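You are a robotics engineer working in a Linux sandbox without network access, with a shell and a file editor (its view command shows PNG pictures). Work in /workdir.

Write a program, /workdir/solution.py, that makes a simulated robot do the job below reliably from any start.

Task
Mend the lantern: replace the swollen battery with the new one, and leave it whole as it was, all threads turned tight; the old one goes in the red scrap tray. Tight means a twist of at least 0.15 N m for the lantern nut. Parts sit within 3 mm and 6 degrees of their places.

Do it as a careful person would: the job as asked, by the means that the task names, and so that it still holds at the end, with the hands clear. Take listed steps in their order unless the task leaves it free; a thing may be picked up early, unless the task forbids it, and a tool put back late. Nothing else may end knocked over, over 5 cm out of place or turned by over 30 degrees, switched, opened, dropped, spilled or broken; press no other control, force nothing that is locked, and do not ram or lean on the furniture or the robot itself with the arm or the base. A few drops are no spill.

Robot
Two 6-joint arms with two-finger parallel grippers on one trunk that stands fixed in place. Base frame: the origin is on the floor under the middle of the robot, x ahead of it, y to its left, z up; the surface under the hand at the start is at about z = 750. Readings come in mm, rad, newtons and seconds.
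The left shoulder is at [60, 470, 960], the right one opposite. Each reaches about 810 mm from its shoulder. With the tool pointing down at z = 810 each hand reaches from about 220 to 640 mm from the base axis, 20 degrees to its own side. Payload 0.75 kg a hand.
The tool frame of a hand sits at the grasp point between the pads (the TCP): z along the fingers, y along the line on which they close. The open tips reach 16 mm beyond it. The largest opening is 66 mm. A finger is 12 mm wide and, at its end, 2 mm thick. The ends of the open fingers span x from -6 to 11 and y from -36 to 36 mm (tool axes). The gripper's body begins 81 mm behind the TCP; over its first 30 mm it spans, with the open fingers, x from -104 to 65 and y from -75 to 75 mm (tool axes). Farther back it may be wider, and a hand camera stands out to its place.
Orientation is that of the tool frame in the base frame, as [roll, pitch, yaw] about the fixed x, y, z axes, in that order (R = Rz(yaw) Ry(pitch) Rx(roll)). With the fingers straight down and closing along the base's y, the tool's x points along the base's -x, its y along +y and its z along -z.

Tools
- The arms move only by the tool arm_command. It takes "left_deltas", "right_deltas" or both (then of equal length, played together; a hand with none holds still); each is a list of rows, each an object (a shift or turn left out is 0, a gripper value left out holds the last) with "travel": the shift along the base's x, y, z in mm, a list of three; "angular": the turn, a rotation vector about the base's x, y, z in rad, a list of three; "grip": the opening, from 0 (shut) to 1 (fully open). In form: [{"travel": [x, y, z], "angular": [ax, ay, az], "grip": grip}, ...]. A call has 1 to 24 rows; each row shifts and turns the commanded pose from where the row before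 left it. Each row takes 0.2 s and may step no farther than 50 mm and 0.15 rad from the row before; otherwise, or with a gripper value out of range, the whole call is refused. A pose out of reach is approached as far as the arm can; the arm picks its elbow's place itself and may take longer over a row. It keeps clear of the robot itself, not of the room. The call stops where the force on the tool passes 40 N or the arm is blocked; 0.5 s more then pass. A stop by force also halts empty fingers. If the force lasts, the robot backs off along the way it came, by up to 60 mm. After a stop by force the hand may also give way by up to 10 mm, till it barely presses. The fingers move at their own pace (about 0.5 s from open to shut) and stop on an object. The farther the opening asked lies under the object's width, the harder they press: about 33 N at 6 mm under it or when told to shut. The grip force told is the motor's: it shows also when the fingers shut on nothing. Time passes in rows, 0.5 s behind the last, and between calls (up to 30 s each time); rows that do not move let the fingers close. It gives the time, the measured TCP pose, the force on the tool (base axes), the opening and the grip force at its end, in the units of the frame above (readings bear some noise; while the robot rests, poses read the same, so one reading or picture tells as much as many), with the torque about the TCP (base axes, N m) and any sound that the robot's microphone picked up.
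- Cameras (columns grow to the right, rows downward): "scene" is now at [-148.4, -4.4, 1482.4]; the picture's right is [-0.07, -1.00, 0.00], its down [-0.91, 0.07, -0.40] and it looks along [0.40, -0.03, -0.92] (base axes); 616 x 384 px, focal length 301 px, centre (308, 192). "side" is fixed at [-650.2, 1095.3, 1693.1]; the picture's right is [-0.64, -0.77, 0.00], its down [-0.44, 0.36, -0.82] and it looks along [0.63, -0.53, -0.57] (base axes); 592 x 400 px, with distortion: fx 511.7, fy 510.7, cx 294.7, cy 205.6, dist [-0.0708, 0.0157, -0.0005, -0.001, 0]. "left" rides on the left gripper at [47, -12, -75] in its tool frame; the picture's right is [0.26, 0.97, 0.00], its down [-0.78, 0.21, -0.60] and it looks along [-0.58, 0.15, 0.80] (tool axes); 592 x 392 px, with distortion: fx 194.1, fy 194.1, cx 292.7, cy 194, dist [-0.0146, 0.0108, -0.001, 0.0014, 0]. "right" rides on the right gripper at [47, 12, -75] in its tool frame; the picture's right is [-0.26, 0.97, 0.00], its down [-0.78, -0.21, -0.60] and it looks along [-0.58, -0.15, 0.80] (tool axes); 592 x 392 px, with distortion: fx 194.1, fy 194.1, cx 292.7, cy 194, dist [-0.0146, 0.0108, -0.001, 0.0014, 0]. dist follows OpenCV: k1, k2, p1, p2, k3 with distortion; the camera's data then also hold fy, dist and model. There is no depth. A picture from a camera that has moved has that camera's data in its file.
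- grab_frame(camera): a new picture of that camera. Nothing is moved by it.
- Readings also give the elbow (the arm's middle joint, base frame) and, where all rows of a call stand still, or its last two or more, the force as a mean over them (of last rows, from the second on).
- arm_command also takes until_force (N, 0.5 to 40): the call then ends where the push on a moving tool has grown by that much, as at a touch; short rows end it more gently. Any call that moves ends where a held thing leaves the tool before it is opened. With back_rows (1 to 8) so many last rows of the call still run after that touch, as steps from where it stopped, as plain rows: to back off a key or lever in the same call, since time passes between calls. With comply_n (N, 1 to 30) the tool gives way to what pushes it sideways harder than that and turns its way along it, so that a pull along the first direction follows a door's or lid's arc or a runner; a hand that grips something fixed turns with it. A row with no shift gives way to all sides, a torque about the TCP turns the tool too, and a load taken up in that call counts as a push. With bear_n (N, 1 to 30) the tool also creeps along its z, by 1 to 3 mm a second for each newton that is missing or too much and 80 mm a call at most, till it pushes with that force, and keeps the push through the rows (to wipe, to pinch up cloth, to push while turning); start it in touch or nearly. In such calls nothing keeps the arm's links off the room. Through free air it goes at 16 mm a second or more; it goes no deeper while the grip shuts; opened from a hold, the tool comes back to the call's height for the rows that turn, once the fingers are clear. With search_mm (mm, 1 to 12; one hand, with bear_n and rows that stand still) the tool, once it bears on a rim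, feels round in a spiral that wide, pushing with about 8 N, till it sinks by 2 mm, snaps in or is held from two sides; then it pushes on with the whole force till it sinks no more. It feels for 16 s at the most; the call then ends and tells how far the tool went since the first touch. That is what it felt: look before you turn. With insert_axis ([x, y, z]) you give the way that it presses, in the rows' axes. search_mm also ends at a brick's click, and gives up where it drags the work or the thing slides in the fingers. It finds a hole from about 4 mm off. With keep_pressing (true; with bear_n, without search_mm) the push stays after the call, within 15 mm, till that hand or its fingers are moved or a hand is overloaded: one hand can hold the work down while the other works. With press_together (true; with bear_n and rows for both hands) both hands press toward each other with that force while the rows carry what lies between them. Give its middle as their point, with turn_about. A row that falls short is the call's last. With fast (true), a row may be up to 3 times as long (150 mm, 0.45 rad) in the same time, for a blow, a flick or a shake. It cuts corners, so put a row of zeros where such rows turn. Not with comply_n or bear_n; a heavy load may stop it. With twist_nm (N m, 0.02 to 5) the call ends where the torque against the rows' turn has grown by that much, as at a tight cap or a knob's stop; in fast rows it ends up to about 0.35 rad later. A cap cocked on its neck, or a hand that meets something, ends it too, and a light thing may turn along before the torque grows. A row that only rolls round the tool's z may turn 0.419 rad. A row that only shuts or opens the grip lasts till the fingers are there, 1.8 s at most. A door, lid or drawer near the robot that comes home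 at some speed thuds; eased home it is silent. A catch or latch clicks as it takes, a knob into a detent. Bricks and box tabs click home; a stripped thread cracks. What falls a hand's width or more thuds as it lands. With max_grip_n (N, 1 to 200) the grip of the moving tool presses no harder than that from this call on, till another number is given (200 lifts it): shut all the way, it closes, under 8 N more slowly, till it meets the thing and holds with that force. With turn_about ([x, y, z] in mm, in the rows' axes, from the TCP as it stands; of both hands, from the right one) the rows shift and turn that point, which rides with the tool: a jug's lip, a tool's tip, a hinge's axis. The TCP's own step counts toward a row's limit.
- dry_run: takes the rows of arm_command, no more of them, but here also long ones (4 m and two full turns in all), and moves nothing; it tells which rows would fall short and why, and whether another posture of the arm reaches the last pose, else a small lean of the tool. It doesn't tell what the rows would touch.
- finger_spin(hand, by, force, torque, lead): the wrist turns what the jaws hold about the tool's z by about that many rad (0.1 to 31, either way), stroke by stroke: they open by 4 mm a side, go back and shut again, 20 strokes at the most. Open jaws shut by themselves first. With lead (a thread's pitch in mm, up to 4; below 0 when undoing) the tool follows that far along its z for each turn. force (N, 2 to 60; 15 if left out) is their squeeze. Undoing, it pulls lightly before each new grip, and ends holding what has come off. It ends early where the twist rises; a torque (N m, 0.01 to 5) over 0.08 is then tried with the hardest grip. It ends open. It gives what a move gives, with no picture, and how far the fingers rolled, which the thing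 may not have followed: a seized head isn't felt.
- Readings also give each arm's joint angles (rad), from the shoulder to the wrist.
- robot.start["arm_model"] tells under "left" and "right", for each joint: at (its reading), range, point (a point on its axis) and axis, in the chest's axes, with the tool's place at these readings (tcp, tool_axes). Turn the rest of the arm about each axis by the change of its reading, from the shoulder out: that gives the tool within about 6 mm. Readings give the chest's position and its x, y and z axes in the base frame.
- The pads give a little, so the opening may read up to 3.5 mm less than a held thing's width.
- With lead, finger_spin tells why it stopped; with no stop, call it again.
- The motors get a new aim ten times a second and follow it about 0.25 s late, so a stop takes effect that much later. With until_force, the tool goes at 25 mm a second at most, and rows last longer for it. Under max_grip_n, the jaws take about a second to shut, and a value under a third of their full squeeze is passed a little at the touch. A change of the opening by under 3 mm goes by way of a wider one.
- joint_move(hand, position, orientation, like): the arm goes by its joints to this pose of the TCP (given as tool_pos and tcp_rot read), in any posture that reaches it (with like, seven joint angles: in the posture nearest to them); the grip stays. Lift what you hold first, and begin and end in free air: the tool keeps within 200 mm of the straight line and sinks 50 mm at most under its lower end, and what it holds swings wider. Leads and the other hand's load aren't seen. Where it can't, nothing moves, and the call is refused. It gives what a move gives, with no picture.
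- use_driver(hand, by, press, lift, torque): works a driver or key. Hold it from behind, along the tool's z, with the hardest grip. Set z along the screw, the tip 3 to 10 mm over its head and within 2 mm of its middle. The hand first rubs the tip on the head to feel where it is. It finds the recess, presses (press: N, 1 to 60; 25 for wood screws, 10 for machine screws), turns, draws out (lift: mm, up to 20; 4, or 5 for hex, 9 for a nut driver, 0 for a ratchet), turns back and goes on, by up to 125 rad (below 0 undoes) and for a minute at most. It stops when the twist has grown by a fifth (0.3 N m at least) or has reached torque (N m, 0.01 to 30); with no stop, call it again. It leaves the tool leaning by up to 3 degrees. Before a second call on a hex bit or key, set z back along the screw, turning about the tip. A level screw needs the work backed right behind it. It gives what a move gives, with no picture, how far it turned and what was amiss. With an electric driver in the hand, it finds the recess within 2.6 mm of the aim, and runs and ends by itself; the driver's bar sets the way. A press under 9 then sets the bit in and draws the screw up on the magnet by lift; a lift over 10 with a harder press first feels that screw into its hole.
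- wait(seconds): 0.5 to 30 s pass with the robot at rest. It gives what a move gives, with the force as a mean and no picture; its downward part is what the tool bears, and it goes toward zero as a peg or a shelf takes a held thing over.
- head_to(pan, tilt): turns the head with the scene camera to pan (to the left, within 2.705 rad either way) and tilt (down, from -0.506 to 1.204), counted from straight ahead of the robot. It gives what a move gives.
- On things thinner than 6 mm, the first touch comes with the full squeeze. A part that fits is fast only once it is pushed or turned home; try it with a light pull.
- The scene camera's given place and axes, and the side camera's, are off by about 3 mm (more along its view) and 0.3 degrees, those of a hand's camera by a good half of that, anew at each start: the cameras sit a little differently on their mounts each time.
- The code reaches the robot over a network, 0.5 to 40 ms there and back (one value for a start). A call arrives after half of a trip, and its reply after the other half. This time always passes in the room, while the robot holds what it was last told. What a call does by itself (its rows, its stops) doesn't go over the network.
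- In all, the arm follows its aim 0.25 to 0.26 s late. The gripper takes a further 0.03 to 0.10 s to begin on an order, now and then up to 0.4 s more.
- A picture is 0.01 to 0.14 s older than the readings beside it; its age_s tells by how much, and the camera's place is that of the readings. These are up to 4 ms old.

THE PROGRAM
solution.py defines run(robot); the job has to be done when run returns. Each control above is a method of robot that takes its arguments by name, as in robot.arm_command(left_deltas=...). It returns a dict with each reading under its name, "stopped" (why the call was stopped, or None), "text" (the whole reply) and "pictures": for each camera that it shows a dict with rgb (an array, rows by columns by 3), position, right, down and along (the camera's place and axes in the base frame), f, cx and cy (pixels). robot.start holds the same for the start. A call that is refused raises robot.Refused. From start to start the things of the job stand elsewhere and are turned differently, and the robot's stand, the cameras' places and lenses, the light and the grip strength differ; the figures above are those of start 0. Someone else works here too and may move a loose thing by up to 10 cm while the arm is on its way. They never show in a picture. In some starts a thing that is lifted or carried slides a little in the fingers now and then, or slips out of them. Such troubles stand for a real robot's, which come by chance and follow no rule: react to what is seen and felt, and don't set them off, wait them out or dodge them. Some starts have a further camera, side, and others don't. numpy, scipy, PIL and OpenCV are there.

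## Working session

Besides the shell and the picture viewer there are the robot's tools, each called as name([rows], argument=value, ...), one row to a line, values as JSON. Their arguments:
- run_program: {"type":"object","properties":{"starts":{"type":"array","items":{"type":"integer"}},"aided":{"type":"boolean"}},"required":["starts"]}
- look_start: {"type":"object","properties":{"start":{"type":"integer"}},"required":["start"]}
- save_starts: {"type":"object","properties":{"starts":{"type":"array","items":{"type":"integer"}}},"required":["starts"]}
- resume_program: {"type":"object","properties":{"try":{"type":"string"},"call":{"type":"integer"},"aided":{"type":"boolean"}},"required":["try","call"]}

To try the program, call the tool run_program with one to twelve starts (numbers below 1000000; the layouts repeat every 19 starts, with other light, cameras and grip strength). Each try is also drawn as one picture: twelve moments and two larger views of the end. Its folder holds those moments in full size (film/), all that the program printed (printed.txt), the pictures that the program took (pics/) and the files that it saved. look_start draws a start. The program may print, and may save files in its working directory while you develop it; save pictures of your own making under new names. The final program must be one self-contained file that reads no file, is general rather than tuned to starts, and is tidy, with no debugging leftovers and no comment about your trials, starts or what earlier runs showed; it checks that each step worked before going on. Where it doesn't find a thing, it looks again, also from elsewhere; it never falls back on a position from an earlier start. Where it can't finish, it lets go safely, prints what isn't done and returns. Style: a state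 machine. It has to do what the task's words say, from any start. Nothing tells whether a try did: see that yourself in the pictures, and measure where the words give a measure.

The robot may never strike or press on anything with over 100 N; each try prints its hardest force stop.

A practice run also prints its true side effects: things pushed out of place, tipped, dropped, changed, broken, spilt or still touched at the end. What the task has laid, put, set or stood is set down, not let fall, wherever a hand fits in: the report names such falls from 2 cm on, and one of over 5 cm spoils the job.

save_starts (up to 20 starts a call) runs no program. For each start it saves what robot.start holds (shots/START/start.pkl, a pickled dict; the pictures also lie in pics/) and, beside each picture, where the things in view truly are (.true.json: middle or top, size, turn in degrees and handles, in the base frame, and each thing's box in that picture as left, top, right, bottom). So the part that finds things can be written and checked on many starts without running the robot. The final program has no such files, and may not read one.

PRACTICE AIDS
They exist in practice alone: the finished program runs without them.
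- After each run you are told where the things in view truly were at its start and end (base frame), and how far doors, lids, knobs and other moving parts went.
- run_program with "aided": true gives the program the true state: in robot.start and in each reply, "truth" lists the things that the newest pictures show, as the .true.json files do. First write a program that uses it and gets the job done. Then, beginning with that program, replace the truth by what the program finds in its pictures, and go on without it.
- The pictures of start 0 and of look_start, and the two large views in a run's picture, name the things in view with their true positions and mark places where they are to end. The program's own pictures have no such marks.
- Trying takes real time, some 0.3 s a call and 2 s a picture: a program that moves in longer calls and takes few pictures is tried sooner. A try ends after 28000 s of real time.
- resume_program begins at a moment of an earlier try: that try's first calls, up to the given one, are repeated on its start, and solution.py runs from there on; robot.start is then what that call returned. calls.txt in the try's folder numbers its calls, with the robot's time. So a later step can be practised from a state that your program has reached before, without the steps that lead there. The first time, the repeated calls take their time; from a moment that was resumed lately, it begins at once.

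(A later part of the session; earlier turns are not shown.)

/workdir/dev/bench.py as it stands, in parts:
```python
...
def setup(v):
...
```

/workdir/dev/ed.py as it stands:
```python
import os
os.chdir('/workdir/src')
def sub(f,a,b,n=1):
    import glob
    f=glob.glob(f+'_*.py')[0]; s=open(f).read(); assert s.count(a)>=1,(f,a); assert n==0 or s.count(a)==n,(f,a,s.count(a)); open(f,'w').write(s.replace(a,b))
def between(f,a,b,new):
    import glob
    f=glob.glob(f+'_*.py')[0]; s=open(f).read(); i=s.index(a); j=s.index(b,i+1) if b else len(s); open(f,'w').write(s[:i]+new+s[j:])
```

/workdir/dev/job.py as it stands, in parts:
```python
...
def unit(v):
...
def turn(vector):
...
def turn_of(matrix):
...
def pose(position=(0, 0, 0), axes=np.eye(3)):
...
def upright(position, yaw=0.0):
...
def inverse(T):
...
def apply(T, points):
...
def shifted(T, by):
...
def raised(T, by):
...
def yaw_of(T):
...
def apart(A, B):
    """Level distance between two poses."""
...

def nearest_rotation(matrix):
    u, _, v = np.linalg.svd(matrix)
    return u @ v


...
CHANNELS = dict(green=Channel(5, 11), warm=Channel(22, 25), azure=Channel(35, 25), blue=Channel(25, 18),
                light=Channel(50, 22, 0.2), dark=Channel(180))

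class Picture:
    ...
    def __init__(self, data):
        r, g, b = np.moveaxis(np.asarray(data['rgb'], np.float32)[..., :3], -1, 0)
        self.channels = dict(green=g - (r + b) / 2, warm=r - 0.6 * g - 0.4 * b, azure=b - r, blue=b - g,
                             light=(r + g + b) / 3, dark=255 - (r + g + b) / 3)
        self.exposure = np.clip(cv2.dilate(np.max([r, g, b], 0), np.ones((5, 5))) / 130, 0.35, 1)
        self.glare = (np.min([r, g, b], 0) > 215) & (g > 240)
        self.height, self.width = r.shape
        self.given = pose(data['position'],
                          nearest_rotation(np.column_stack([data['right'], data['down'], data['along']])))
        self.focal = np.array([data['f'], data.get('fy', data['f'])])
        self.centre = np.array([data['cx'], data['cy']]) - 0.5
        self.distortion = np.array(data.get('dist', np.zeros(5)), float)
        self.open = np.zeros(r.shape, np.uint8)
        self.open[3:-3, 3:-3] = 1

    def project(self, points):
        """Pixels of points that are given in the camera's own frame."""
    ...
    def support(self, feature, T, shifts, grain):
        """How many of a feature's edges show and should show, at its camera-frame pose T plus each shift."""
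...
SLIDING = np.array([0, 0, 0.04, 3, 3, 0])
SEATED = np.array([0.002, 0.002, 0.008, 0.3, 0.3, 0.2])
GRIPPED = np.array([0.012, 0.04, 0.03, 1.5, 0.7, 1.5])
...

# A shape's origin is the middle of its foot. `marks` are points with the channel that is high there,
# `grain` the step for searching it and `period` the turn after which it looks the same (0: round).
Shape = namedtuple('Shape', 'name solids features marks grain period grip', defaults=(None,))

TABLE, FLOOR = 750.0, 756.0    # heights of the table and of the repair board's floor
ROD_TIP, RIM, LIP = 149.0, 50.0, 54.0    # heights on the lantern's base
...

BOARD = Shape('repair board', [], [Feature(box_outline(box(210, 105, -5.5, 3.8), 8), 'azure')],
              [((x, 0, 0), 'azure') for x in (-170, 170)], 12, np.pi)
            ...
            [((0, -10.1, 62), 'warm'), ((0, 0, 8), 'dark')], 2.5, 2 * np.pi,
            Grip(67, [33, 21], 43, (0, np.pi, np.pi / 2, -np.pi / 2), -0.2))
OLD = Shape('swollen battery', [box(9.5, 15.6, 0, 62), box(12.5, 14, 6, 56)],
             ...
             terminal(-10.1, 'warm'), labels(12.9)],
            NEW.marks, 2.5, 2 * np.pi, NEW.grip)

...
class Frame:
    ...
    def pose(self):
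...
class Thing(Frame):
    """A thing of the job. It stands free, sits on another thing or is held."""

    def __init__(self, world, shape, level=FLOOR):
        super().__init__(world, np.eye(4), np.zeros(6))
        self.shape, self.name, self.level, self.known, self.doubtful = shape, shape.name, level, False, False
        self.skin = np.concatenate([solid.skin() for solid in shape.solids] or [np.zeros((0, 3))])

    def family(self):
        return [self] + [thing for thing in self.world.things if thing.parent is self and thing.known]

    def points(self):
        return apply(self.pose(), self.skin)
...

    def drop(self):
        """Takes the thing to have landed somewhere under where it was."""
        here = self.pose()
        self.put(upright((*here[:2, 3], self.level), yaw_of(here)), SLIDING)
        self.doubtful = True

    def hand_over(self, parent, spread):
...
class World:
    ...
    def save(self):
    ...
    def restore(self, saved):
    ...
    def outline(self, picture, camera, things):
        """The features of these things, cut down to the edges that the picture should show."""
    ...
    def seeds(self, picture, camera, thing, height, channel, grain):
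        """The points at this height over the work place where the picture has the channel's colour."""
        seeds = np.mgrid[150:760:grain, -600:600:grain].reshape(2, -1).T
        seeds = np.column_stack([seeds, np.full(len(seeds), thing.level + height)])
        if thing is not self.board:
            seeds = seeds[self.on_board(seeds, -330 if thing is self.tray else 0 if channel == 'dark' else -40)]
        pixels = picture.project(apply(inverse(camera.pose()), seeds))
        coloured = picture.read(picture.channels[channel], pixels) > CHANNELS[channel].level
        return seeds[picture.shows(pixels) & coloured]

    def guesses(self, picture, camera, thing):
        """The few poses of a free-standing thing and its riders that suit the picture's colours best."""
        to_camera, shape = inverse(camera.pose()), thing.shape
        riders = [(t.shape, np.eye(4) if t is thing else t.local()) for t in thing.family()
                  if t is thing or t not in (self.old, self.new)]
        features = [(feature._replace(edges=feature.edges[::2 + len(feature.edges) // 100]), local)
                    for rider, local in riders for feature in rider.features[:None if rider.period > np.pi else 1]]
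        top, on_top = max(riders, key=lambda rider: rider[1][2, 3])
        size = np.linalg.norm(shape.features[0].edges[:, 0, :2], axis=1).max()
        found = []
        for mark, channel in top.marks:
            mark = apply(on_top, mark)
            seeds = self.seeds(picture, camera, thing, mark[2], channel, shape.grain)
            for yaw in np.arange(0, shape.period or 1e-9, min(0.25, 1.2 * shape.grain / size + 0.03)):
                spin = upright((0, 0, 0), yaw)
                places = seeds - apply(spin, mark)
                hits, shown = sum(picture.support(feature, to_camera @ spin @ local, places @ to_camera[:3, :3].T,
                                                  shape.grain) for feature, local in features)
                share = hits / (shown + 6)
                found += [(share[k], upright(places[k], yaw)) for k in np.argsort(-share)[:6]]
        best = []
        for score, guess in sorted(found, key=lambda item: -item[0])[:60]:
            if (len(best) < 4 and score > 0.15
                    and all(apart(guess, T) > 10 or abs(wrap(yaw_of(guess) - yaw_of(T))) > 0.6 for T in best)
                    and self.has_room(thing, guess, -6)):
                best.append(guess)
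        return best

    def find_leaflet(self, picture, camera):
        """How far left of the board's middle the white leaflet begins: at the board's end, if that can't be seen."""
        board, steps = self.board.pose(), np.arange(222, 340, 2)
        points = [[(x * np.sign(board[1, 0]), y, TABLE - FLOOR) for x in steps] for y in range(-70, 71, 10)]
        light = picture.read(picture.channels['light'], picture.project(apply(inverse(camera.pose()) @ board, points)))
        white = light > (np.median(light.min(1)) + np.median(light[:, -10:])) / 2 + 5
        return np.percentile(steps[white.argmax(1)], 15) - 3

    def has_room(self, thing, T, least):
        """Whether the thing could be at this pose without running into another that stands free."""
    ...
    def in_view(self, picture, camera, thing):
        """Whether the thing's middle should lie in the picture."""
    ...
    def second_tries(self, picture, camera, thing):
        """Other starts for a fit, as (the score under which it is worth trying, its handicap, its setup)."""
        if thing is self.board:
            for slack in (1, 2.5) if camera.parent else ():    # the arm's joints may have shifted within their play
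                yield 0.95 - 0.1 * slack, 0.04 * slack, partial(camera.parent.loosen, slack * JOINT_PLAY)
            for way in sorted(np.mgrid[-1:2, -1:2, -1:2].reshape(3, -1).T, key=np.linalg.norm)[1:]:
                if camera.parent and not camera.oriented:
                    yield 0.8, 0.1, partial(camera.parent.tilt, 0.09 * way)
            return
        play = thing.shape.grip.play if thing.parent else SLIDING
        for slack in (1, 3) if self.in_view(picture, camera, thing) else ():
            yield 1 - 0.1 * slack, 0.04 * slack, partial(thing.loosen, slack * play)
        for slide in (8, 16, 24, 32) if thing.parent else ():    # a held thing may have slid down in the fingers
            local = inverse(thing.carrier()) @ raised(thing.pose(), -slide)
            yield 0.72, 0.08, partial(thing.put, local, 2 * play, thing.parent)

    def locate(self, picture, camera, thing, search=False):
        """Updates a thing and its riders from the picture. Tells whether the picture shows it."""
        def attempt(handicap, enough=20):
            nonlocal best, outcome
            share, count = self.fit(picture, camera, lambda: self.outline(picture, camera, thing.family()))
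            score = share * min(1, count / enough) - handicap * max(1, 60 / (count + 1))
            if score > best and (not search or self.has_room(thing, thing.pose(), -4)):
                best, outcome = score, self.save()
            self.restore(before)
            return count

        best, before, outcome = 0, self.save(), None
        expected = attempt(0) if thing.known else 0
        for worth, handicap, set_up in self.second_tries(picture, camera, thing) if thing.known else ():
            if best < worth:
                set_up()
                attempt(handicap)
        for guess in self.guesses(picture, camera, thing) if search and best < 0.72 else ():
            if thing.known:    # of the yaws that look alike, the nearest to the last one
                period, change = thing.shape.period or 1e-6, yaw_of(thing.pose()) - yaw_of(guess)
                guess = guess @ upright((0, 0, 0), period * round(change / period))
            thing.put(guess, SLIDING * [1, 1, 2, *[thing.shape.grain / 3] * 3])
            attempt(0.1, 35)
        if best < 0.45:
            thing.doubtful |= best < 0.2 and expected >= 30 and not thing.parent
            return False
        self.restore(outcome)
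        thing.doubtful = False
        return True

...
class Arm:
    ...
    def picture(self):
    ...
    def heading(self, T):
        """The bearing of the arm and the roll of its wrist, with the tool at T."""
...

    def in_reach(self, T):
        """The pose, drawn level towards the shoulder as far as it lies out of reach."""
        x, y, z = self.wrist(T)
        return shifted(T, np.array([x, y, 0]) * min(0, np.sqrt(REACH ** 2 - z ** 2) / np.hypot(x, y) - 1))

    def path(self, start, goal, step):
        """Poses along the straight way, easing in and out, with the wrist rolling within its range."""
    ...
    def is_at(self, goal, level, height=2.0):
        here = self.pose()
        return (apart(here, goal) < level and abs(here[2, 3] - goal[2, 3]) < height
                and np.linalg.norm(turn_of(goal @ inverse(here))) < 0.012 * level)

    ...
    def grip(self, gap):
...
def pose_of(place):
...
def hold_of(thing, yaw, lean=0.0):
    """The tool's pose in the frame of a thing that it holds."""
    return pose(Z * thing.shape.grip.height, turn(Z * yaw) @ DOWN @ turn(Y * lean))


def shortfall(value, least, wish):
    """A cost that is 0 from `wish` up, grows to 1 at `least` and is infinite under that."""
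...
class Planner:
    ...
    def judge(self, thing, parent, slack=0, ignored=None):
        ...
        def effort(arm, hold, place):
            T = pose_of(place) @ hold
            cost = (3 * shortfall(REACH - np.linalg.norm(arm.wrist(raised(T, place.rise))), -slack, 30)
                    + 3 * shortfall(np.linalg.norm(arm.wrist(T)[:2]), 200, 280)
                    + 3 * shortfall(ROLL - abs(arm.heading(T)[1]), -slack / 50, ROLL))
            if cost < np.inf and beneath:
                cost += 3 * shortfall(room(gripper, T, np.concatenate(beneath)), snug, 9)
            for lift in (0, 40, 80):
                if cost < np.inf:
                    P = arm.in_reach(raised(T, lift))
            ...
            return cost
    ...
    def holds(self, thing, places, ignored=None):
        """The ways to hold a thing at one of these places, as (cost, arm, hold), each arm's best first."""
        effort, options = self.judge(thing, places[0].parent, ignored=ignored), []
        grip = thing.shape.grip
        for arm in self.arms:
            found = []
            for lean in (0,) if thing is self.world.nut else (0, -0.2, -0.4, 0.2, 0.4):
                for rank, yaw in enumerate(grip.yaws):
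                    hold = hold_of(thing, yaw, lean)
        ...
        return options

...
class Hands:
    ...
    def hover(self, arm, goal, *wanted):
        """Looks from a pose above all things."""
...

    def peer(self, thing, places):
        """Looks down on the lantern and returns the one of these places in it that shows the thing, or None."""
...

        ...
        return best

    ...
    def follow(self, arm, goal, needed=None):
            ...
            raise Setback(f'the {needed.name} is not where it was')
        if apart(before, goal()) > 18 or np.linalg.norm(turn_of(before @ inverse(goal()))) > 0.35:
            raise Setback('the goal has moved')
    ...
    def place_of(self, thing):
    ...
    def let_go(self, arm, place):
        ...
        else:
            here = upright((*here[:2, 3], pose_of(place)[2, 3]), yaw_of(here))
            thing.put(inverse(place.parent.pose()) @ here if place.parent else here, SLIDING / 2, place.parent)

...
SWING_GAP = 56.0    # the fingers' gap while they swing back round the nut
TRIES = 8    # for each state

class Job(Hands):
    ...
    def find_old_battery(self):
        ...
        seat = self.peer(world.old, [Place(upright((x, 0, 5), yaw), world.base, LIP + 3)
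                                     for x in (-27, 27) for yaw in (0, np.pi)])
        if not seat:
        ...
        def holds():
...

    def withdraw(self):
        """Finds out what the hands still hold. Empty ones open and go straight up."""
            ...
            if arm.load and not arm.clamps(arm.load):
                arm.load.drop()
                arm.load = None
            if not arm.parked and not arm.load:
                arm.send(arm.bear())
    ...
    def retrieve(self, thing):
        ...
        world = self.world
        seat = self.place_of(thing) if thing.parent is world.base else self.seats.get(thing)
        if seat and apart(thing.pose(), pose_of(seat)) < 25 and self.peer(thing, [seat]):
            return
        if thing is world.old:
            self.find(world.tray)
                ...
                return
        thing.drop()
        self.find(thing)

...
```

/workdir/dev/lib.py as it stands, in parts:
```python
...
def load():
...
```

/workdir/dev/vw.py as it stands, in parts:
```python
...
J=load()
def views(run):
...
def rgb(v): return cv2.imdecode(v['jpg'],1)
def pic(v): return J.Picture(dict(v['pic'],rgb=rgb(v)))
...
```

View /workdir/v/a.png

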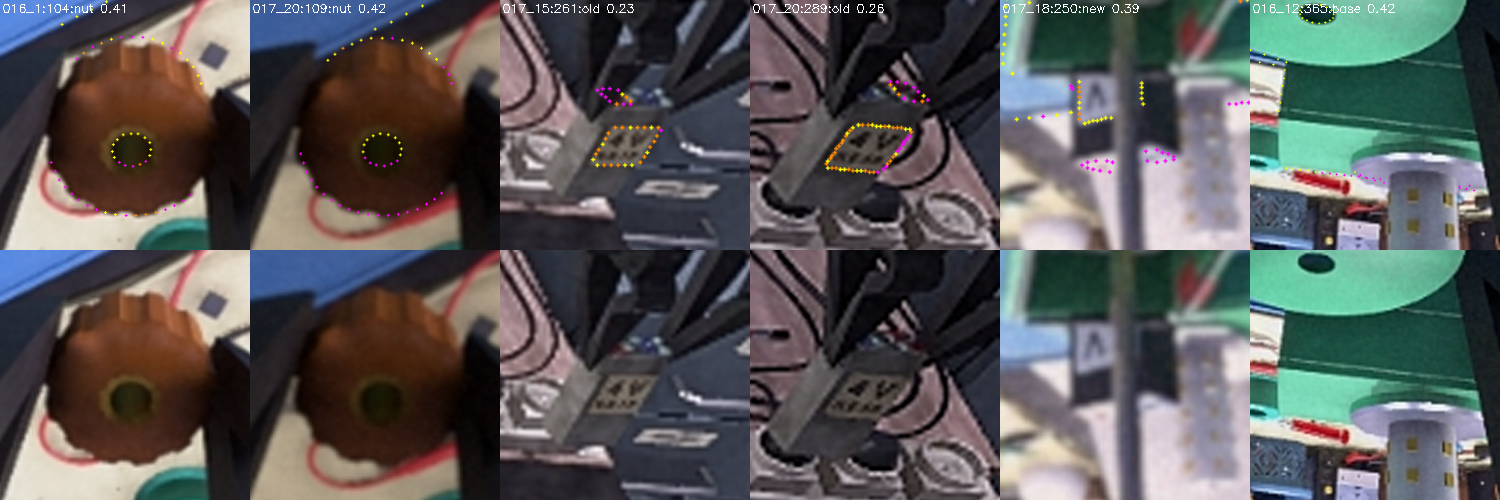

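```bash
cd /workdir/dev; python - <<'E'
from ed import *
sub('d','''        if best < 0.45:
            thing.doubtful |= best < 0.2 and expected >= 30 and not thing.parent
''','''        if best < (0.45 if search or thing is self.board else 0.3):
            thing.doubtful |= (best < 0.13 and expected >= 30 and not thing.parent
                               and thing is not self.board and self.in_view(picture, camera, thing))
''')
E
python -c "import lib; lib.load()"; cd ..; K="new base" W=150 dev/lg.sh 017_start17 285 350 XXX | grep -v "  line" | head -50; python - <<'E'
import sys; sys.path.insert(0,'/workdir/dev')
from vw import *
for v in views('017_start17'):
    if 299<=v['n']<=348: print(v['n'],'head' if v['tool'] is None else 'hand',v['truth'].get('new battery'))
E
```

```text
#285 line l [360.5 41.3 1101.6] err [-1.3 -0.6 1.3] [1 -0 -2] F [-9.1, 15.2, -9.1]
#286 look l [359.6 41.4 1102.6] y-15.0 t11.4 g43.1 | base[7.9 -0.2 0.5]-0 new[4.9 -1.4 0]-1
#287 line l [372.9 21.6 863] err [2.3 -0.3 -2.5] [4 2 -8] F [0.6, -0.9, 3.4]
#288 look l [375.3 20.5 860.8] y-15.3 t11.3 g43.1 | base[7.9 -0.2 0.5]-0 new[4.9 -1.4 0]-1
#289 line l [372.9 21.6 863] err [1.1 -1.2 -2.9] [2 2 1] F [6.1, -8.4, -2.9]
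#290 line l [372.9 21.6 863] err [1.1 -0.6 -1.5] [2 2 1] F [8.3, -12.8, -1.9]
#291 line l [372.9 21.6 845] err [-0.1 0.9 -2.9] [1 -1 -1] F [1.0, -2.3, 4.6]
#292 line l [372.9 21.6 839.5] err [1 -2.1 -0.2] [-2 -0 4] F [-6.6, 9.6, 1.6]
#293 line l [372.9 21.6 834] err [-0.5 -0.1 0.3] [1 1 4] F [4.3, -7.1, -0.3]
#294 line l [372.9 21.6 828.5] err [-0.8 0.1 -0.8] [-1 2 1] F [0.6, -2.3, 3.7]
#295 line l [372.9 21.6 823] err [-0.1 0.3 -2.1] [3 1 -0] F [-4.7, 8.4, 2.5]
#295 lower 22.0..0.0 -> -2.1
#296 look l [372.9 22.3 820.7] y-15.0 t11.3 g43.1 | new[4.9 -1.3 0]-1
#297 line l [372.9 21.7 823] err [0.6 -0.5 -0.3] [-1 -1 -2] F [3.3, -5.5, -4.5]
#298 grip 0 -> 33.2
#299 line l [373.5 21.3 843.4] err [1.1 -1.8 0.9] [-2 -0 5] F [1.2, -0.5, -7.8]
#300 look l [374.8 19.7 844.4] y-14.7 t11.6 g33.2 | new[5.1 -0.9 0.5]-0
#300 plan new battery ('left', 'lean -0.20', '[350.7 270.9 761] y-111.3 t0.0') 0.0s
 #301 arm_command STOP/SOUND stopped in row 9 (left hand): the held thing left the tool; the commanded pose is now the measured one None
#301 SETBACK fit_new_battery Setback('the left arm was stopped: stopped in row 9 (left hand): the held thing left the tool; the commanded pose is now 
#301 RECOVER
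#303 grip 43 -> 43.4
#304 line l [376.4 16.8 968.4] err [-0.2 -0.9 1.2] [-4 2 -1] F [5.9, -7.7, -0.8]
#305 line l [376.2 15.9 1100] err [-11.7 18.9 15] [-26 -18 7] F [4.0, -6.4, 0.0]
#306 line l [300 430 1100] err [-2.4 1 16.3] [-18 -44 10] F [6.4, -2.0, 4.0]
#309 look head | base[7.9 -0.3 0.5]-0
#311 look head | base[7.9 -0.3 0.5]-0
#313 look head | base[7.9 -0.3 0.5]-0
#315 look head | base[5.6 -1.3 0.5]-1
#316 line l [309.4 268.9 1103.4] err [1.2 -0.9 5.2] [-8 -10 -0] F [-6.6, 5.5, -5.8]
#317 line l [309.4 268.9 1026] err [0.2 -0.7 1.5] [-1 -2 2] F [-0.3, -1.0, 4.3]
#318 look l [309.5 267.9 1027.2] y0.1 t0.1 g66.0 | base[8.1 -1.1 0.5]-0
#319 line l [309.5 267.9 1100] err [-0.3 -0.2 2.9] [-5 -9 2] F [-5.5, 5.5, -6.7]
#320 line l [300 430 1100] err [-5 -2.8 2.7] [-6 -12 4] F [7.0, -2.2, 4.1]
#322 line r [251.6 -17.5 1101] err [0.4 -1.8 1.1] [2 -10 -9] F [-7.5, -19.6, -12.4]
#323 line r [268.9 23.3 1026] err [1.1 0.2 0.7] [-0 -8 -5] F [-7.3, -18.8, -7.2]
#324 look r [270 23.3 1027] y-0.2 t0.5 g66.0 | base[7.9 -0.8 0.5]-0
#325 line r [270 23.3 1100] err [-16.3 -40.4 6.6] [18 -15 -1] F [5.8, 11.5, 3.1]
#326 line r [300 -430 1100] err [-4.9 -0.1 4.8] [3 -25 -3] F [8.6, 1.5, 4.9]
#328 line l [309.4 318.9 1098.3] err [-0.4 -0.6 2.6] [-6 -8 3] F [-4.9, 4.8, -5.8]
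#329 line l [309.4 318.9 1026] err [-0.2 -0.6 -0.7] [0 3 -1] F [0.3, -1.4, 4.5]
#330 look l [309.4 318 1025.2] y-68.8 t0.2 g66.0 | base[8 -0.9 0.5]-0
#331 line l [309.4 318 1100] err [1 -1.1 1] [-3 -6 2] F [-5.8, 3.5, -6.9]
#332 line l [300 430 1100] err [-0.9 0.2 2.1] [-3 -14 2] F [7.6, -1.8, 2.9]
#334 line r [270.7 -23.2 1097.4] err [-0.2 -0.8 -0.7] [-7 1 1] F [-8.8, -19.1, -11.8]
#335 line r [288.5 14.6 1026] err [-0.3 1.1 -2] [1 0 -1] F [-7.1, -16.7, -4.8]
#336 look r [288.8 16 1024.2] y68.8 t0.1 g66.0 | base[7.9 -0.8 0.5]-0
#337 line r [288.8 16 1100] err [-19.9 -41 6.7] [21 -9 -0] F [10.2, 20.1, 9.8]
#338 line r [300 -430 1100] err [-8.1 1.9 4.2] [4 -9 2] F [8.7, 2.7, 4.9]
#340 line l [309.4 208.9 1099.7] err [0.4 1.3 -1.4] [-3 -2 -1] F [-4.6, 5.8, -6.4]
300 hand {'name': 'new battery', 'centre': [369.0, 21.0, 809.0], 'size': [22.0, 34.0, 64.0], 'yaw': -14.0, 'tilt': 0, 'foot_top_z': [777.0, 842.0]}
309 head {'name': 'new battery', 'centre': [324.0, 28.0, 769.0], 'size': [22.0, 34.0, 64.0], 'yaw': 90.0, 'tilt': 91, 'foot_top_z': [756.0, 781.0]}
311 head {'name': 'new battery', 'centre': [324.0, 28.0, 769.0], 'size': [22.0, 34.0, 64.0], 'yaw': 90.0, 'tilt': 91, 'foot_top_z': [756.0, 781.0]}
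313 head {'name': 'new battery', 'centre': [324.0, 28.0, 769.0], 'size': [22.0, 34.0, 64.0], 'yaw': 90.0, 'tilt': 91, 'foot_top_z': [756.0, 781.0]}
315 head {'name': 'new battery', 'centre': [324.0, 28.0, 769.0], 'size': [22.0, 34.0, 64.0], 'yaw': 90.0, 'tilt': 91, 'foot_top_z': [756.0, 781.0]}
318 hand {'name': 'new battery', 'centre': [324.0, 28.0, 769.0], 'size': [22.0, 34.0, 64.0], 'yaw': 90.0, 'tilt': 91, 'foot_top_z': [756.0, 781.0]}
324 hand {'name': 'new battery', 'centre': [324.0, 28.0, 769.0], 'size': [22.0, 34.0, 64.0], 'yaw': 90.0, 'tilt': 91, 'foot_top_z': [756.0, 781.0]}
330 hand {'name': 'new battery', 'centre': [324.0, 28.0, 769.0], 'size': [22.0, 34.0, 64.0], 'yaw': 90.0, 'tilt': 91, 'foot_top_z': [756.0, 781.0]}
336 hand {'name': 'new battery', 'centre': [324.0, 28.0, 769.0], 'size': [22.0, 34.0, 64.0], 'yaw': 90.0, 'tilt': 91, 'foot_top_z': [756.0, 781.0]}
342 hand {'name': 'new battery', 'centre': [324.0, 28.0, 769.0], 'size': [22.0, 34.0, 64.0], 'yaw': 90.0, 'tilt': 91, 'foot_top_z': [756.0, 781.0]}
348 hand {'name': 'new battery', 'centre': [324.0, 28.0, 769.0], 'size': [22.0, 34.0, 64.0], 'yaw': 90.0, 'tilt': 91, 'foot_top_z': [756.0, 781.0]}
```

```bash
cd /workdir/dev; python - <<'E'
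from vw import *
tiles=[]
for v in views('017_start17'):
    if v['n'] in (309,315,318,324,330,336,342,348):
        p=pic(v); c=p.project(J.apply(J.inverse(v['cam']),[329,27,769])); s=5
        M=np.array([[s,0,150-c[0]*s],[0,s,150-c[1]*s]]); im=cv2.warpAffine(rgb(v),M,(300,300),flags=cv2.INTER_CUBIC); cv2.putText(im,str(v['n']),(2,12),0,.45,(255,255,255),1); tiles.append(im)
cv2.imwrite('/workdir/v/a.png',np.vstack([np.hstack(tiles[:4]),np.hstack(tiles[4:])])[...,::-1])
E
cat events.py | head -30; grep -h -B1 -A0 "held thing left" ../runs/*/log.txt | grep STOP | cut -c1-100
```

```text
"""jumps of things that no hand was near"""
import sys
from vw import *
np.set_printoptions(linewidth=200,suppress=True,precision=0)
for run in sys.argv[1:]:
    last={}; tools=[]; print(run)
    for v in views(run):
        if v['tool'] is not None: tools.append((v['n'],v['tool'][:3,3]))
        for n,t in v['truth'].items():
            c=t.get('centre',t.get('top'))
            if c is None: continue
            c=np.array(c)
            if n in last and np.linalg.norm(c-last[n][1])>6:
                near=min([np.linalg.norm(p-q) for k,p in tools if k>=last[n][0] for q in (c,last[n][1])],default=999)
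                if near>62 and not (n in('lantern base','lantern deck','lantern globe','swollen battery','new battery') and np.linalg.norm(c-last[n][1])<20 and near<170): print('  ',last[n][0],'->',v['n'],n,last[n][1],c-last[n][1],'near',round(near),'tilt',t.get('tilt'))
            last[n]=(v['n'],c)
   #511 arm_command STOP/SOUND stopped in row 4 (left hand): the held thing left the tool; the comma
   #249 arm_command STOP/SOUND stopped in row 6 (left hand): the held thing left the tool; the comma
   #241 arm_command STOP/SOUND stopped in row 1 (right hand): the held thing left the tool; the comm
   #164 arm_command STOP/SOUND stopped in row 1 (left hand): the held thing left the tool; the comma
   #301 arm_command STOP/SOUND stopped in row 9 (left hand): the held thing left the tool; the comma
   #266 arm_command STOP/SOUND stopped in row 8 (left hand): the held thing left the tool; the comma
```

View /workdir/v/a.png

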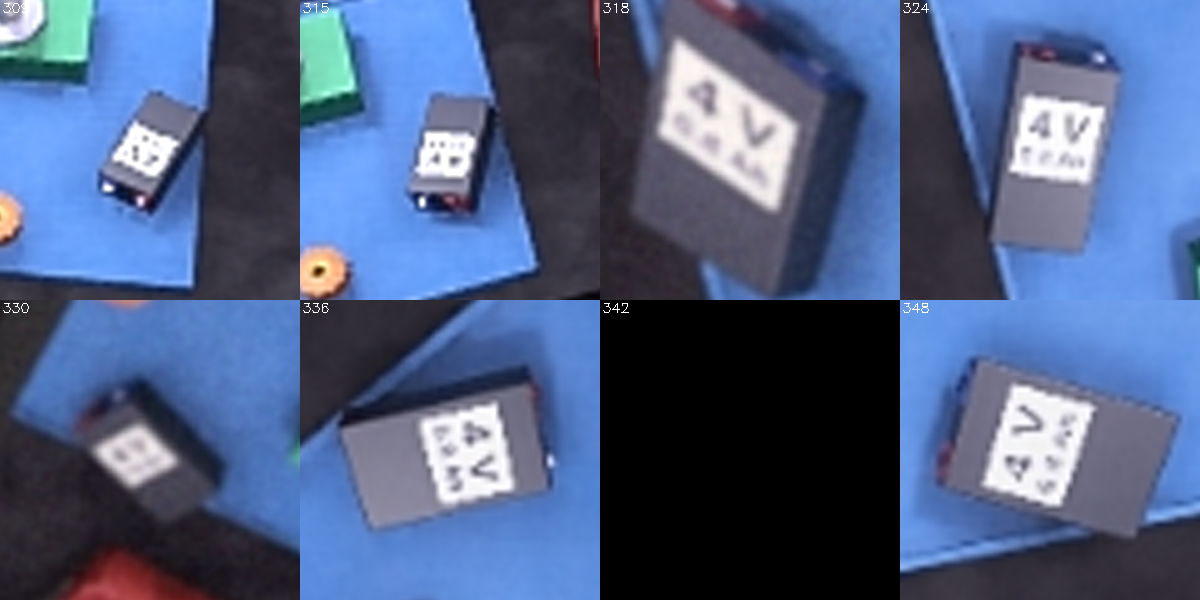

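```bash
cd /workdir/dev; python - <<'E'
from ed import *
# --- pictures
sub('b',"light=Channel(50, 22, 0.2), dark=Channel(180))","light=Channel(50, 22, 0.2), dark=Channel(180), grey=Channel(68))")
sub('b','''        self.channels = dict(green=g - (r + b) / 2, warm=r - 0.6 * g - 0.4 * b, azure=b - r, blue=b - g,
                             light=(r + g + b) / 3, dark=255 - (r + g + b) / 3)
        self.exposure = np.clip(cv2.dilate(np.max([r, g, b], 0), np.ones((5, 5))) / 130, 0.35, 1)
        self.glare = (np.min([r, g, b], 0) > 215) & (g > 240)
''','''        least, most = np.min([r, g, b], 0), np.max([r, g, b], 0)
        self.channels = dict(green=g - (r + b) / 2, warm=r - 0.6 * g - 0.4 * b, azure=b - r, blue=b - g,
                             light=(r + g + b) / 3, dark=255 - (r + g + b) / 3, grey=100 * (least + 5) / (most + 5))
        self.exposure = np.clip(cv2.dilate(most, np.ones((5, 5))) / 130, 0.35, 1)
        self.glare = (least > 215) & (g > 240)
''')
# --- shapes
sub('c','''SEATED = np''','''ASKEW = np.array([0.04, 0.04, 0.1, 3.5, 3.5, 2.5])
SEATED = np''')
sub('c','''# A shape's origin is the middle of its foot. `marks` are points with the channel that is high there,
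# `grain` the step for searching it and `period` the turn after which it looks the same (0: round).
Shape = namedtuple('Shape', 'name solids features marks grain period grip', defaults=(None,))
''','''# A shape's origin is the middle of its foot. `marks` are points with the channel that is high there,
# `grain` the step for searching it and `period` the turn after which it looks the same (0: round).
# `falls` are the poses over the ground in which it may lie once it has toppled, each with its marks.
Shape = namedtuple('Shape', 'name solids features marks grain period grip falls', defaults=(None, ()))
''')
sub('c','''BOARD = Shape(''','''def toppled(half_x, half_y):
    return [(pose(Z * height, turn(Y * np.pi / 2) @ turn(Z * k * np.pi / 2)), [((0, 0, 31), 'grey')])
            for k, height in enumerate((half_x, half_y) * 2)]


BOARD = Shape(''')
sub('c','''np.pi / 2, -np.pi / 2), -0.2))''','''np.pi / 2, -np.pi / 2), -0.2), toppled(11, 17))''')
sub('c','''NEW.marks, 2.5, 2 * np.pi, NEW.grip)''','''NEW.marks, 2.5, 2 * np.pi, NEW.grip, toppled(12.5, 15.6))''')
# --- world
sub('d','''        self.shape, self.name, self.level, self.known, self.doubtful = shape, shape.name, level, False, False
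''','''        self.shape, self.name, self.level = shape, shape.name, level
        self.known = self.doubtful = self.has_fallen = False
''')
sub('d','''    def drop(self):
        """Takes the thing to have landed somewhere under where it was."""
        here = self.pose()
        self.put(upright((*here[:2, 3], self.level), yaw_of(here)), SLIDING)
        self.doubtful = True
''','''    def lies(self):
        return self.pose()[2, 2] < 0.5

    def lose(self):
        """Takes the thing to have landed in some way, somewhere near where it was."""
        self.put(self.pose(), SLIDING)
        self.known, self.doubtful, self.has_fallen = False, True, True
''')
sub('d','''0 if channel == 'dark' else -40)]''','''-40 * (channel not in ('dark', 'grey')))]''')
between('d','''        top, on_top = max(riders''','''    def find_leaflet''','''        top, on_top = max(riders, key=lambda rider: rider[1][2, 3])
        size = np.linalg.norm(shape.features[0].edges[:, 0, :2], axis=1).max()
        found = []
        for rest, marks in [(np.eye(4), top.marks), *shape.falls * thing.has_fallen]:
            for mark, channel in marks:
                mark = apply(on_top, mark)
                seeds = self.seeds(picture, camera, thing, apply(rest, mark)[2], channel, shape.grain)
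                for yaw in np.arange(0, shape.period or 1e-9, min(0.25, 1.2 * shape.grain / size + 0.03)):
                    spin = upright((0, 0, 0), yaw) @ rest
                    places = seeds - apply(spin, mark)
                    shifts = places @ to_camera[:3, :3].T
                    hits, shown = sum(picture.support(feature, to_camera @ spin @ local, shifts, shape.grain)
                                      for feature, local in features)
                    share = hits / (shown + 6)
                    found += [(share[k], shifted(spin, places[k])) for k in np.argsort(-share)[:6]]
        best = []
        for score, guess in sorted(found, key=lambda item: -item[0])[:60]:
            if (len(best) < 4 + 4 * thing.has_fallen and score > 0.15
                    and all(apart(guess, T) > 10 or angle_between(guess, T) > 0.6 for T in best)
                    and self.has_room(thing, guess, -6)):
                best.append(guess)
        return best

''')
sub('a','''def nearest_rotation''','''def angle_between(A, B):
    return np.linalg.norm(turn_of(A @ inverse(B)))


def nearest_rotation''')
sub('e',"np.linalg.norm(turn_of(goal @ inverse(here))) < 0.012 * level","angle_between(goal, here) < 0.012 * level")
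sub('g',"np.linalg.norm(turn_of(before @ inverse(goal()))) > 0.35","angle_between(before, goal()) > 0.35")
sub('d','''        for slide in (8,''','''        if thing in (self.old, self.new):    # only its terminals tell which way round it is
            yield 0.9, 0.1, partial(thing.put, thing.local() @ upright((0, 0, 0), np.pi), play / 2, thing.parent)
        for slide in (8,''')
sub('d','''            if thing.known:    # of the yaws that look alike, the nearest to the last one
                period, change = thing.shape.period or 1e-6, yaw_of(thing.pose()) - yaw_of(guess)
                guess = guess @ upright((0, 0, 0), period * round(change / period))
            thing.put(guess, SLIDING * [1, 1, 2, *[thing.shape.grain / 3] * 3])
''','''            period, change = thing.shape.period or 1e-6, yaw_of(thing.pose()) - yaw_of(guess)
            guess = guess @ upright((0, 0, 0), period * round(change / period))    # the nearest yaw that looks alike
            thing.put(guess, ASKEW if guess[2, 2] < 0.5 else SLIDING * [1, 1, 2, *[thing.shape.grain / 3] * 3])
''')
# --- arms and plans
sub('e','''    def in_reach(self, T):''','''    def bend(self, T):
        """The angle between the forearm and the tool, with the tool at T."""
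        wrist = self.wrist(T)
        slope = np.arcsin(unit(wrist)[2]) - np.arccos(min(1, np.linalg.norm(wrist) / (REACH + 8)))
        return np.arccos((unit(wrist * [1, 1, 0]) * np.cos(slope) + Z * np.sin(slope)) @ T[:3, 2])

    def in_reach(self, T):''')
sub('f','''    """The tool's pose in the frame of a thing that it holds."""
    return pose(Z * thing.shape.grip.height, turn(Z * yaw) @ DOWN @ turn(Y * lean))
''','''    """The tool's pose in the frame of a thing that it holds. A lying one is taken near its middle."""
    axes = turn(Z * yaw) @ DOWN @ turn(Y * lean)
    return pose(Z * 37 - 15 * axes[:, 2] if thing.lies() else Z * thing.shape.grip.height, axes)
''')
sub('f','''                    + 3 * shortfall(ROLL - abs(arm.heading(T)[1]), -slack / 50, ROLL))
''','''                    + 3 * shortfall(ROLL - abs(arm.heading(T)[1]) + min(0, -0.9 - T[2, 2]), -slack / 50, ROLL)
                    + shortfall(-T[2, 2], 0.5, 0.6)
                    + sum(2 * shortfall(0.9 - abs(arm.bend(raised(T, lift)) - 1.25), 0, 0.2) for lift in (0, 120)))
''')
sub('f','''            for lean in (0,) if thing is self.world.nut else (0, -0.2, -0.4, 0.2, 0.4):
''','''            for lean in leans:
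''')
sub('f','''        grip = thing.shape.grip
''','''        grip = thing.shape.grip
        leans = (-0.8, 0.8) if thing.lies() else (0,) if thing is self.world.nut else (0, -0.2, -0.4, 0.2, 0.4)
''')
# --- hands
sub('g','''            here = upright((*here[:2, 3], pose_of(place)[2, 3]), yaw_of(here))
''','''            there = pose_of(place)
            here = pose((*here[:2, 3], there[2, 3]), turn(Z * yaw_of(here @ inverse(there))) @ there[:3, :3])
''')
between('g','    def peer(','    # Going','''    def peer(self, thing, places, spread):
        """Looks down on the lantern and returns the one of these places in it that shows the thing, or None."""
        def score(place):
            world.restore(saved)
            thing.put(place.local, spread, place.parent)
            return world.fit(*self.view, lambda: world.outline(*self.view, [thing]))[0]

        world = self.world
        goal = pose(world.base.pose()[:3, 3] + (-25, 0, 190), DOWN)
        self.hover(min((arm for arm in self.arms if not arm.load),
                       key=lambda arm: np.linalg.norm(arm.wrist(goal)) + 100 * arm.parked), goal)
        saved = world.save()
        best = max(places, key=score)
        if score(best) < 0.5:
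            world.restore(saved)
            return None
        thing.doubtful = False
        return best

''')
# --- job
sub('h','''for x in (-27, 27) for yaw in (0, np.pi)])''','''for x in (-27, 27) for yaw in (0, np.pi)], 3 * SEATED)''')
sub('h','''                arm.load.drop()
                arm.load = None
''','''                thing, arm.load = arm.load, None
                thing.lose()
                if self.is_over_seat(thing):
                    thing.put(self.seats[thing].local, ASKEW, self.world.base)
''')
sub('h','''    def withdraw(self):''','''    def is_over_seat(self, thing):
        return thing in self.seats and apart(thing.pose(), pose_of(self.seats[thing])) < 25

    def withdraw(self):''')
between('h','''        seat = self.place_of(thing) if thing.parent is world.base else self.seats.get(thing)''','''        if thing is world.old:''','''        if self.is_over_seat(thing):
            seat = self.place_of(thing) if thing.parent else self.seats[thing]
            if self.peer(thing, [seat._replace(local=seat.local @ nudge) for nudge in TUMBLES], ASKEW):
                return
''')
sub('h','''        thing.drop()
''','''        thing.lose()
''')
sub('h','''TRIES = 8 ''','''TUMBLES = [upright((0, 0, z), yaw) for z, yaw in ((0, 0), (8, 0), (4, 0.3), (4, -0.3))]    # a part back on its seat
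TRIES = 8 ''')
E
python -c "import lib; lib.load()"; cat ck.py t_plan.py | head -70
```

```text
from lib import *
J=load(); from job import *
np.set_printoptions(linewidth=200,suppress=True,precision=1)
def ck(run,n):
    f=glob.glob(f'/workdir/runs/{run}/ck_{n:04d}_*')[0]
    class U(pickle.Unpickler):
        def persistent_load(s,i): return None if i=='robot' else getattr(J,i)
        def find_class(s,m,n): return getattr(J,n) if hasattr(J,n) and m in('job','solution','__main__') else super().find_class(m,n)
    return U(open(f,'rb')).load()[2]
from lib import *
J=load(); from job import *
import time
from lay import truth
np.set_printoptions(linewidth=200,suppress=True,precision=0)
ims=[]
for s in map(int,sys.argv[1:] or range(19)):
    class Rb: start=pickle.load(open(f'/workdir/shots/{s}/start.pkl','rb'))
    T=truth(s); j=Job(Rb); w=j.world; P=j.planner
    h=j.head; p=Picture(Rb.start['pictures']['scene']); h.anchor=p.given
    for t in (w.board,w.tray): w.locate(p,h,t,True)
    for t,n in ((w.base,'lantern nut'),(w.new,'new battery')): t.put(upright((*T[n]['centre'][:2],756),np.radians(T[n]['yaw'])),SLIDING)
    j.right.parked=True; P.leaflet=w.find_leaflet(p,h)
    im=np.full((300,460,3),255,np.uint8); ims.append(im)
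    def draw(t,c=(255,0,0)):
        pts=t.points() if t is not w.board else apply(t.pose(),[[210,105,0],[210,-105,0],[-210,-105,0],[-210,105,0]])
        q=apply(inverse(pose(w.board.pose()[:3,3])),pts); cv2.polylines(im,[cv2.convexHull(np.c_[230-q[:,1],150-q[:,0]].astype(np.int32))],True,c,1)
    for t in (w.board,w.base,w.new): draw(t,(0,0,0))
    cv2.putText(im,str(s),(5,20),0,.6,(0,0,0))
    out=[f"wall {P.leaflet:.0f}"]; t0=time.time()
    def carry(thing,places,next_arm=None):
        m=places() and P.move(thing,P.holds(thing,[j.place_of(thing)]),places(),next_arm,0)
        if not m: return False
        thing.put(m.place.local,SEATED,m.place.parent); out.append(f"{thing.name.split()[-1][:3] if 'batt' not in thing.name else thing.name[:3]}:{m.arm.side[0]}{np.arcsin(m.hold[2,0]):.1f}{'n' if abs(m.hold[0,1])>.9 and 'batt' in thing.name else ''}"+(f"{pose_of(m.place)[:2,3]}" if not m.place.parent else '>'))
        if not m.place.parent: draw(thing)
        for a in j.arms: a.parked=a is not m.arm
        return True
    j.carry=carry
    try:
        a,lo,hi=j.wrench(); out.append(f'sweep {hi-lo:.1f}')
        j.set_aside(w.nut,(w.old,w.deck,w.globe)); j.remove_globe(); j.remove_deck()
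        j.seats[w.old]=j.seats[w.new]=Place(upright((-27,0,5)),w.base,LIP+3); w.old.put(upright((-27,0,5)),SEATED,w.base)
        j.scrap_old_battery(); j.fit_new_battery(); j.fit_deck(); j.fit_globe()
    except Setback as e: out.append('FAIL '+str(e))
    print(s,*out,f'{time.time()-t0:.0f}s',flush=True)
from tools import sheet; sheet(ims,4,'/workdir/v/a.png',s=.8)
```

```bash
cd /workdir/dev; python - <<'E'
from ed import *
sub('d','''        self.known = self.doubtful = self.has_fallen = False
''','')
sub('d','''sits on another thing or is held."""
''','''sits on another thing or is held."""

    known = doubtful = has_fallen = False
''')
E
export OMP_NUM_THREADS=1; python t_plan.py > /tmp/plan.txt 2>&1 &
python - <<'E'
from bench import *
import time
np.set_printoptions(linewidth=200,suppress=True,precision=1)
for v in views('017_start17'):
    if 309<=v['n']<=348 or v['n'] in (12,286,288):
        w,p,cam,held=setup(v); t=w.new; t.lose(); t0=time.time()
        g=w.guesses(p,cam,t); t1=time.time(); r=w.locate(p,cam,t,True); T=t.pose()
        print(v['n'],len(g),r,J.apply(T,[0,0,32]),(T[:3,2]*100).round(),(T[:3,0]*100).round(),np.round(w.fit(p,cam,lambda:w.outline(p,cam,[t])),2),f'{t1-t0:.1f}s {time.time()-t1:.1f}s')
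E
wait; cat /tmp/plan.txt | cut -c1-200
```

```text
286 3 True [372.8  21.4 788. ] [  0.   0. 100.] [ 97. -26.  -0.] [ 0.7 92. ] 5.6s 5.7s
288 8 True [372.9  21.7 788. ] [  0.  -0. 100.] [ 97. -25.  -0.] [  0.8 122. ] 3.2s 3.5s
309 8 True [328.9  26.9 766.2] [-92.  39.  -2.] [ -2.  -0. 100.] [ 1. 95.] 5.3s 5.7s
311 8 True [330.8  25.9 766.9] [ 92. -40.   1.] [ -1.  -1. 100.] [ 0.7 59. ] 5.5s 5.6s
313 8 True [329.4  27.3 766.6] [-93.  37.  -1.] [ -1.  -0. 100.] [  0.8 114. ] 4.8s 5.1s
315 8 True [326.6  26.1 766.9] [-92.  38.  -0.] [ -0.  -0. 100.] [  0.8 113. ] 5.9s 6.1s
318 8 True [318.6  31.5 768. ] [ 91. -42.  -0.] [  2.   4. 100.] [  0.7 112. ] 5.0s 5.0s
324 8 True [329.   27.6 766.5] [-91.  40.  -2.] [ -2.   1. 100.] [  0.9 113. ] 3.9s 4.0s
330 8 True [258.8 210.3 773.1] [  -1. -100.   -0.] [-100.    1.   -1.] [ 0.7 75. ] 7.0s 7.2s
336 8 True [328.3  26.9 768.1] [-91.  41.  -1.] [  1.   3. 100.] [  1. 114.] 6.1s 6.3s
342 1 False [375.4  17.9 788. ] [  0.   0. 100.] [ 97. -25.   0.] [0. 0.] 3.1s 3.1s
348 8 True [328.6  27.7 767.7] [-91.  41.  -0.] [ -0.   0. 100.] [  0.9 108. ] 1.1s 1.3s
0 wall 273 sweep 5.3 nut:l0.0[393. 198.] glo:l0.0[373.  98.] dec:l-0.4[372. 298.] swo:l0.4> new:l-0.2> dec:l-0.4> glo:l0.0> 4s
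1 wall 221 sweep 5.3 nut:l0.0[263. -82.] glo:l-0.2[380. -25.] dec:l-0.4[346. 193.] swo:l-0.2[260. -22.] swo:r-0.2> new:l-0.2> dec:l-0.4> glo:l-0.2> 19s
2 wall 229 sweep 5.3 nut:l0.0[342. -19.] glo:l0.0[363. 303.] dec:l-0.4[277. 248.] swo:l-0.2[271. -13.] swo:r-0.2> new:l-0.2> dec:l-0.4> glo:l0.0> 9s
3 wall 273 sweep 5.3 nut:l0.0[399.  76.] glo:l-0.2[418. 186.] dec:l-0.4[439. -44.] swo:l-0.2[379.   6.] swo:r-0.2> new:l-0.2> dec:l-0.4> glo:l-0.2> 6s
4 wall 301 sweep 5.3 nut:l0.0[282. 207.] glo:l0.0[425. 101.] dec:l-0.2[392. 190.] swo:l-0.2[299. -53.] swo:r-0.2> new:r-0.2[299. -53.] new:l-0.2> dec:l-0.2> glo:l0.0> 6s
5 wall 271 sweep 5.3 nut:l0.0[239. -61.] glo:l0.0[387. 241.] dec:l-0.4[342. -17.] swo:l-0.2[243.   9.] swo:r-0.2> new:l-0.2> dec:l-0.4> glo:l0.0> 6s
6 wall 227 sweep 5.3 nut:l0.0[306. 183.] glo:l0.0[406. 182.] dec:r-0.4[354. -88.] swo:l-0.2[435.   2.] swo:r-0.2> new:l-0.2> dec:r-0.4> glo:l0.0> 6s
7 wall 271 sweep 5.3 nut:l0.0[482.  81.] glo:l0.0[463. 161.] dec:l-0.4[414. 272.] swo:l-0.2[351.  -7.] swo:r-0.2> new:l-0.2> dec:l-0.4> glo:l0.0> 7s
8 wall 263 sweep 3.8 nut:l0.0[407.  60.] glo:l0.0[272. 175.] dec:l-0.4[306.  76.] swo:l0.0[279.  -5.] swo:r-0.2> new:r-0.2[270. -25.] new:l0.0> dec:l-0.4> glo:l0.0> 6s
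9 wall 219 sweep 5.3 nut:l0.0[509.  90.] glo:l-0.2[459.  90.] dec:r-0.4[448. -60.] swo:l-0.2[358. -49.] swo:r-0.2> new:r-0.2[348. -49.] new:l-0.2> dec:r-0.4> glo:l-0.2> 20s
10 wall 229 sweep 5.3 nut:l0.0[294. 173.] glo:l-0.2[275. 113.] dec:l-0.4[373. 185.] swo:r0.0> new:r-0.2[269. -57.] new:l-0.2> dec:l-0.4> glo:l-0.2> 7s
11 wall 249 sweep 5.3 nut:l0.0[442. 257.] glo:l0.0[343. 249.] dec:l-0.4[325.  78.] swo:l-0.2[312. -23.] swo:r-0.2> new:l-0.2> dec:l-0.4> glo:l0.0> 5s
12 wall 231 sweep 5.3 nut:l0.0[441. 272.] glo:l-0.2[418. 203.] dec:l-0.4[413.  73.] swo:l-0.2[400. -17.] swo:r-0.2> new:l0.0> dec:l-0.4> glo:l-0.2> 4s
13 wall 223 sweep 5.3 nut:l0.0[371. 222.] glo:l0.0[381. 162.] dec:l-0.4[291. 233.] swo:l-0.2[251. -57.] swo:r-0.2> new:l0.0> dec:l-0.4> glo:l0.0> 10s
14 wall 235 sweep 5.3 nut:l0.0[500. 192.] glo:l-0.2[440. 195.] dec:l-0.4[400. -54.] swo:l-0.2[384.  37.] swo:r-0.4> new:r-0.4[384.  37.] new:l-0.2> dec:l-0.4> glo:l-0.2> 9s
15 wall 275 sweep 5.3 nut:l0.0[419. 261.] glo:l0.0[429. 191.] dec:l-0.4[339. 270.] swo:l-0.2[401.   0.] swo:r-0.2> new:l-0.2> dec:l-0.4> glo:l0.0> 6s
16 wall 239 sweep 5.3 nut:l0.0[255. -91.] glo:l0.0[385.   0.] dec:l0.0[344. 150.] swo:l-0.2[255. -31.] swo:r-0.2> new:r-0.2[255. -31.] new:l0.0> dec:l0.0> glo:l0.0> 20s
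17 wall 219 sweep 5.3 nut:l0.0[277. 107.] glo:l0.0[416. 338.] dec:l-0.4[417. 128.] swo:l-0.2[287.  27.] swo:r-0.2> new:l-0.2> dec:l-0.4> glo:l0.0> 12s
18 wall 231 sweep 5.3 nut:l0.0[395. 230.] glo:l0.0[379.  50.] dec:l-0.4[294. 298.] swo:l-0.2[270. -13.] swo:r-0.2> new:l0.0> dec:l-0.4> glo:l0.0> 5s
```

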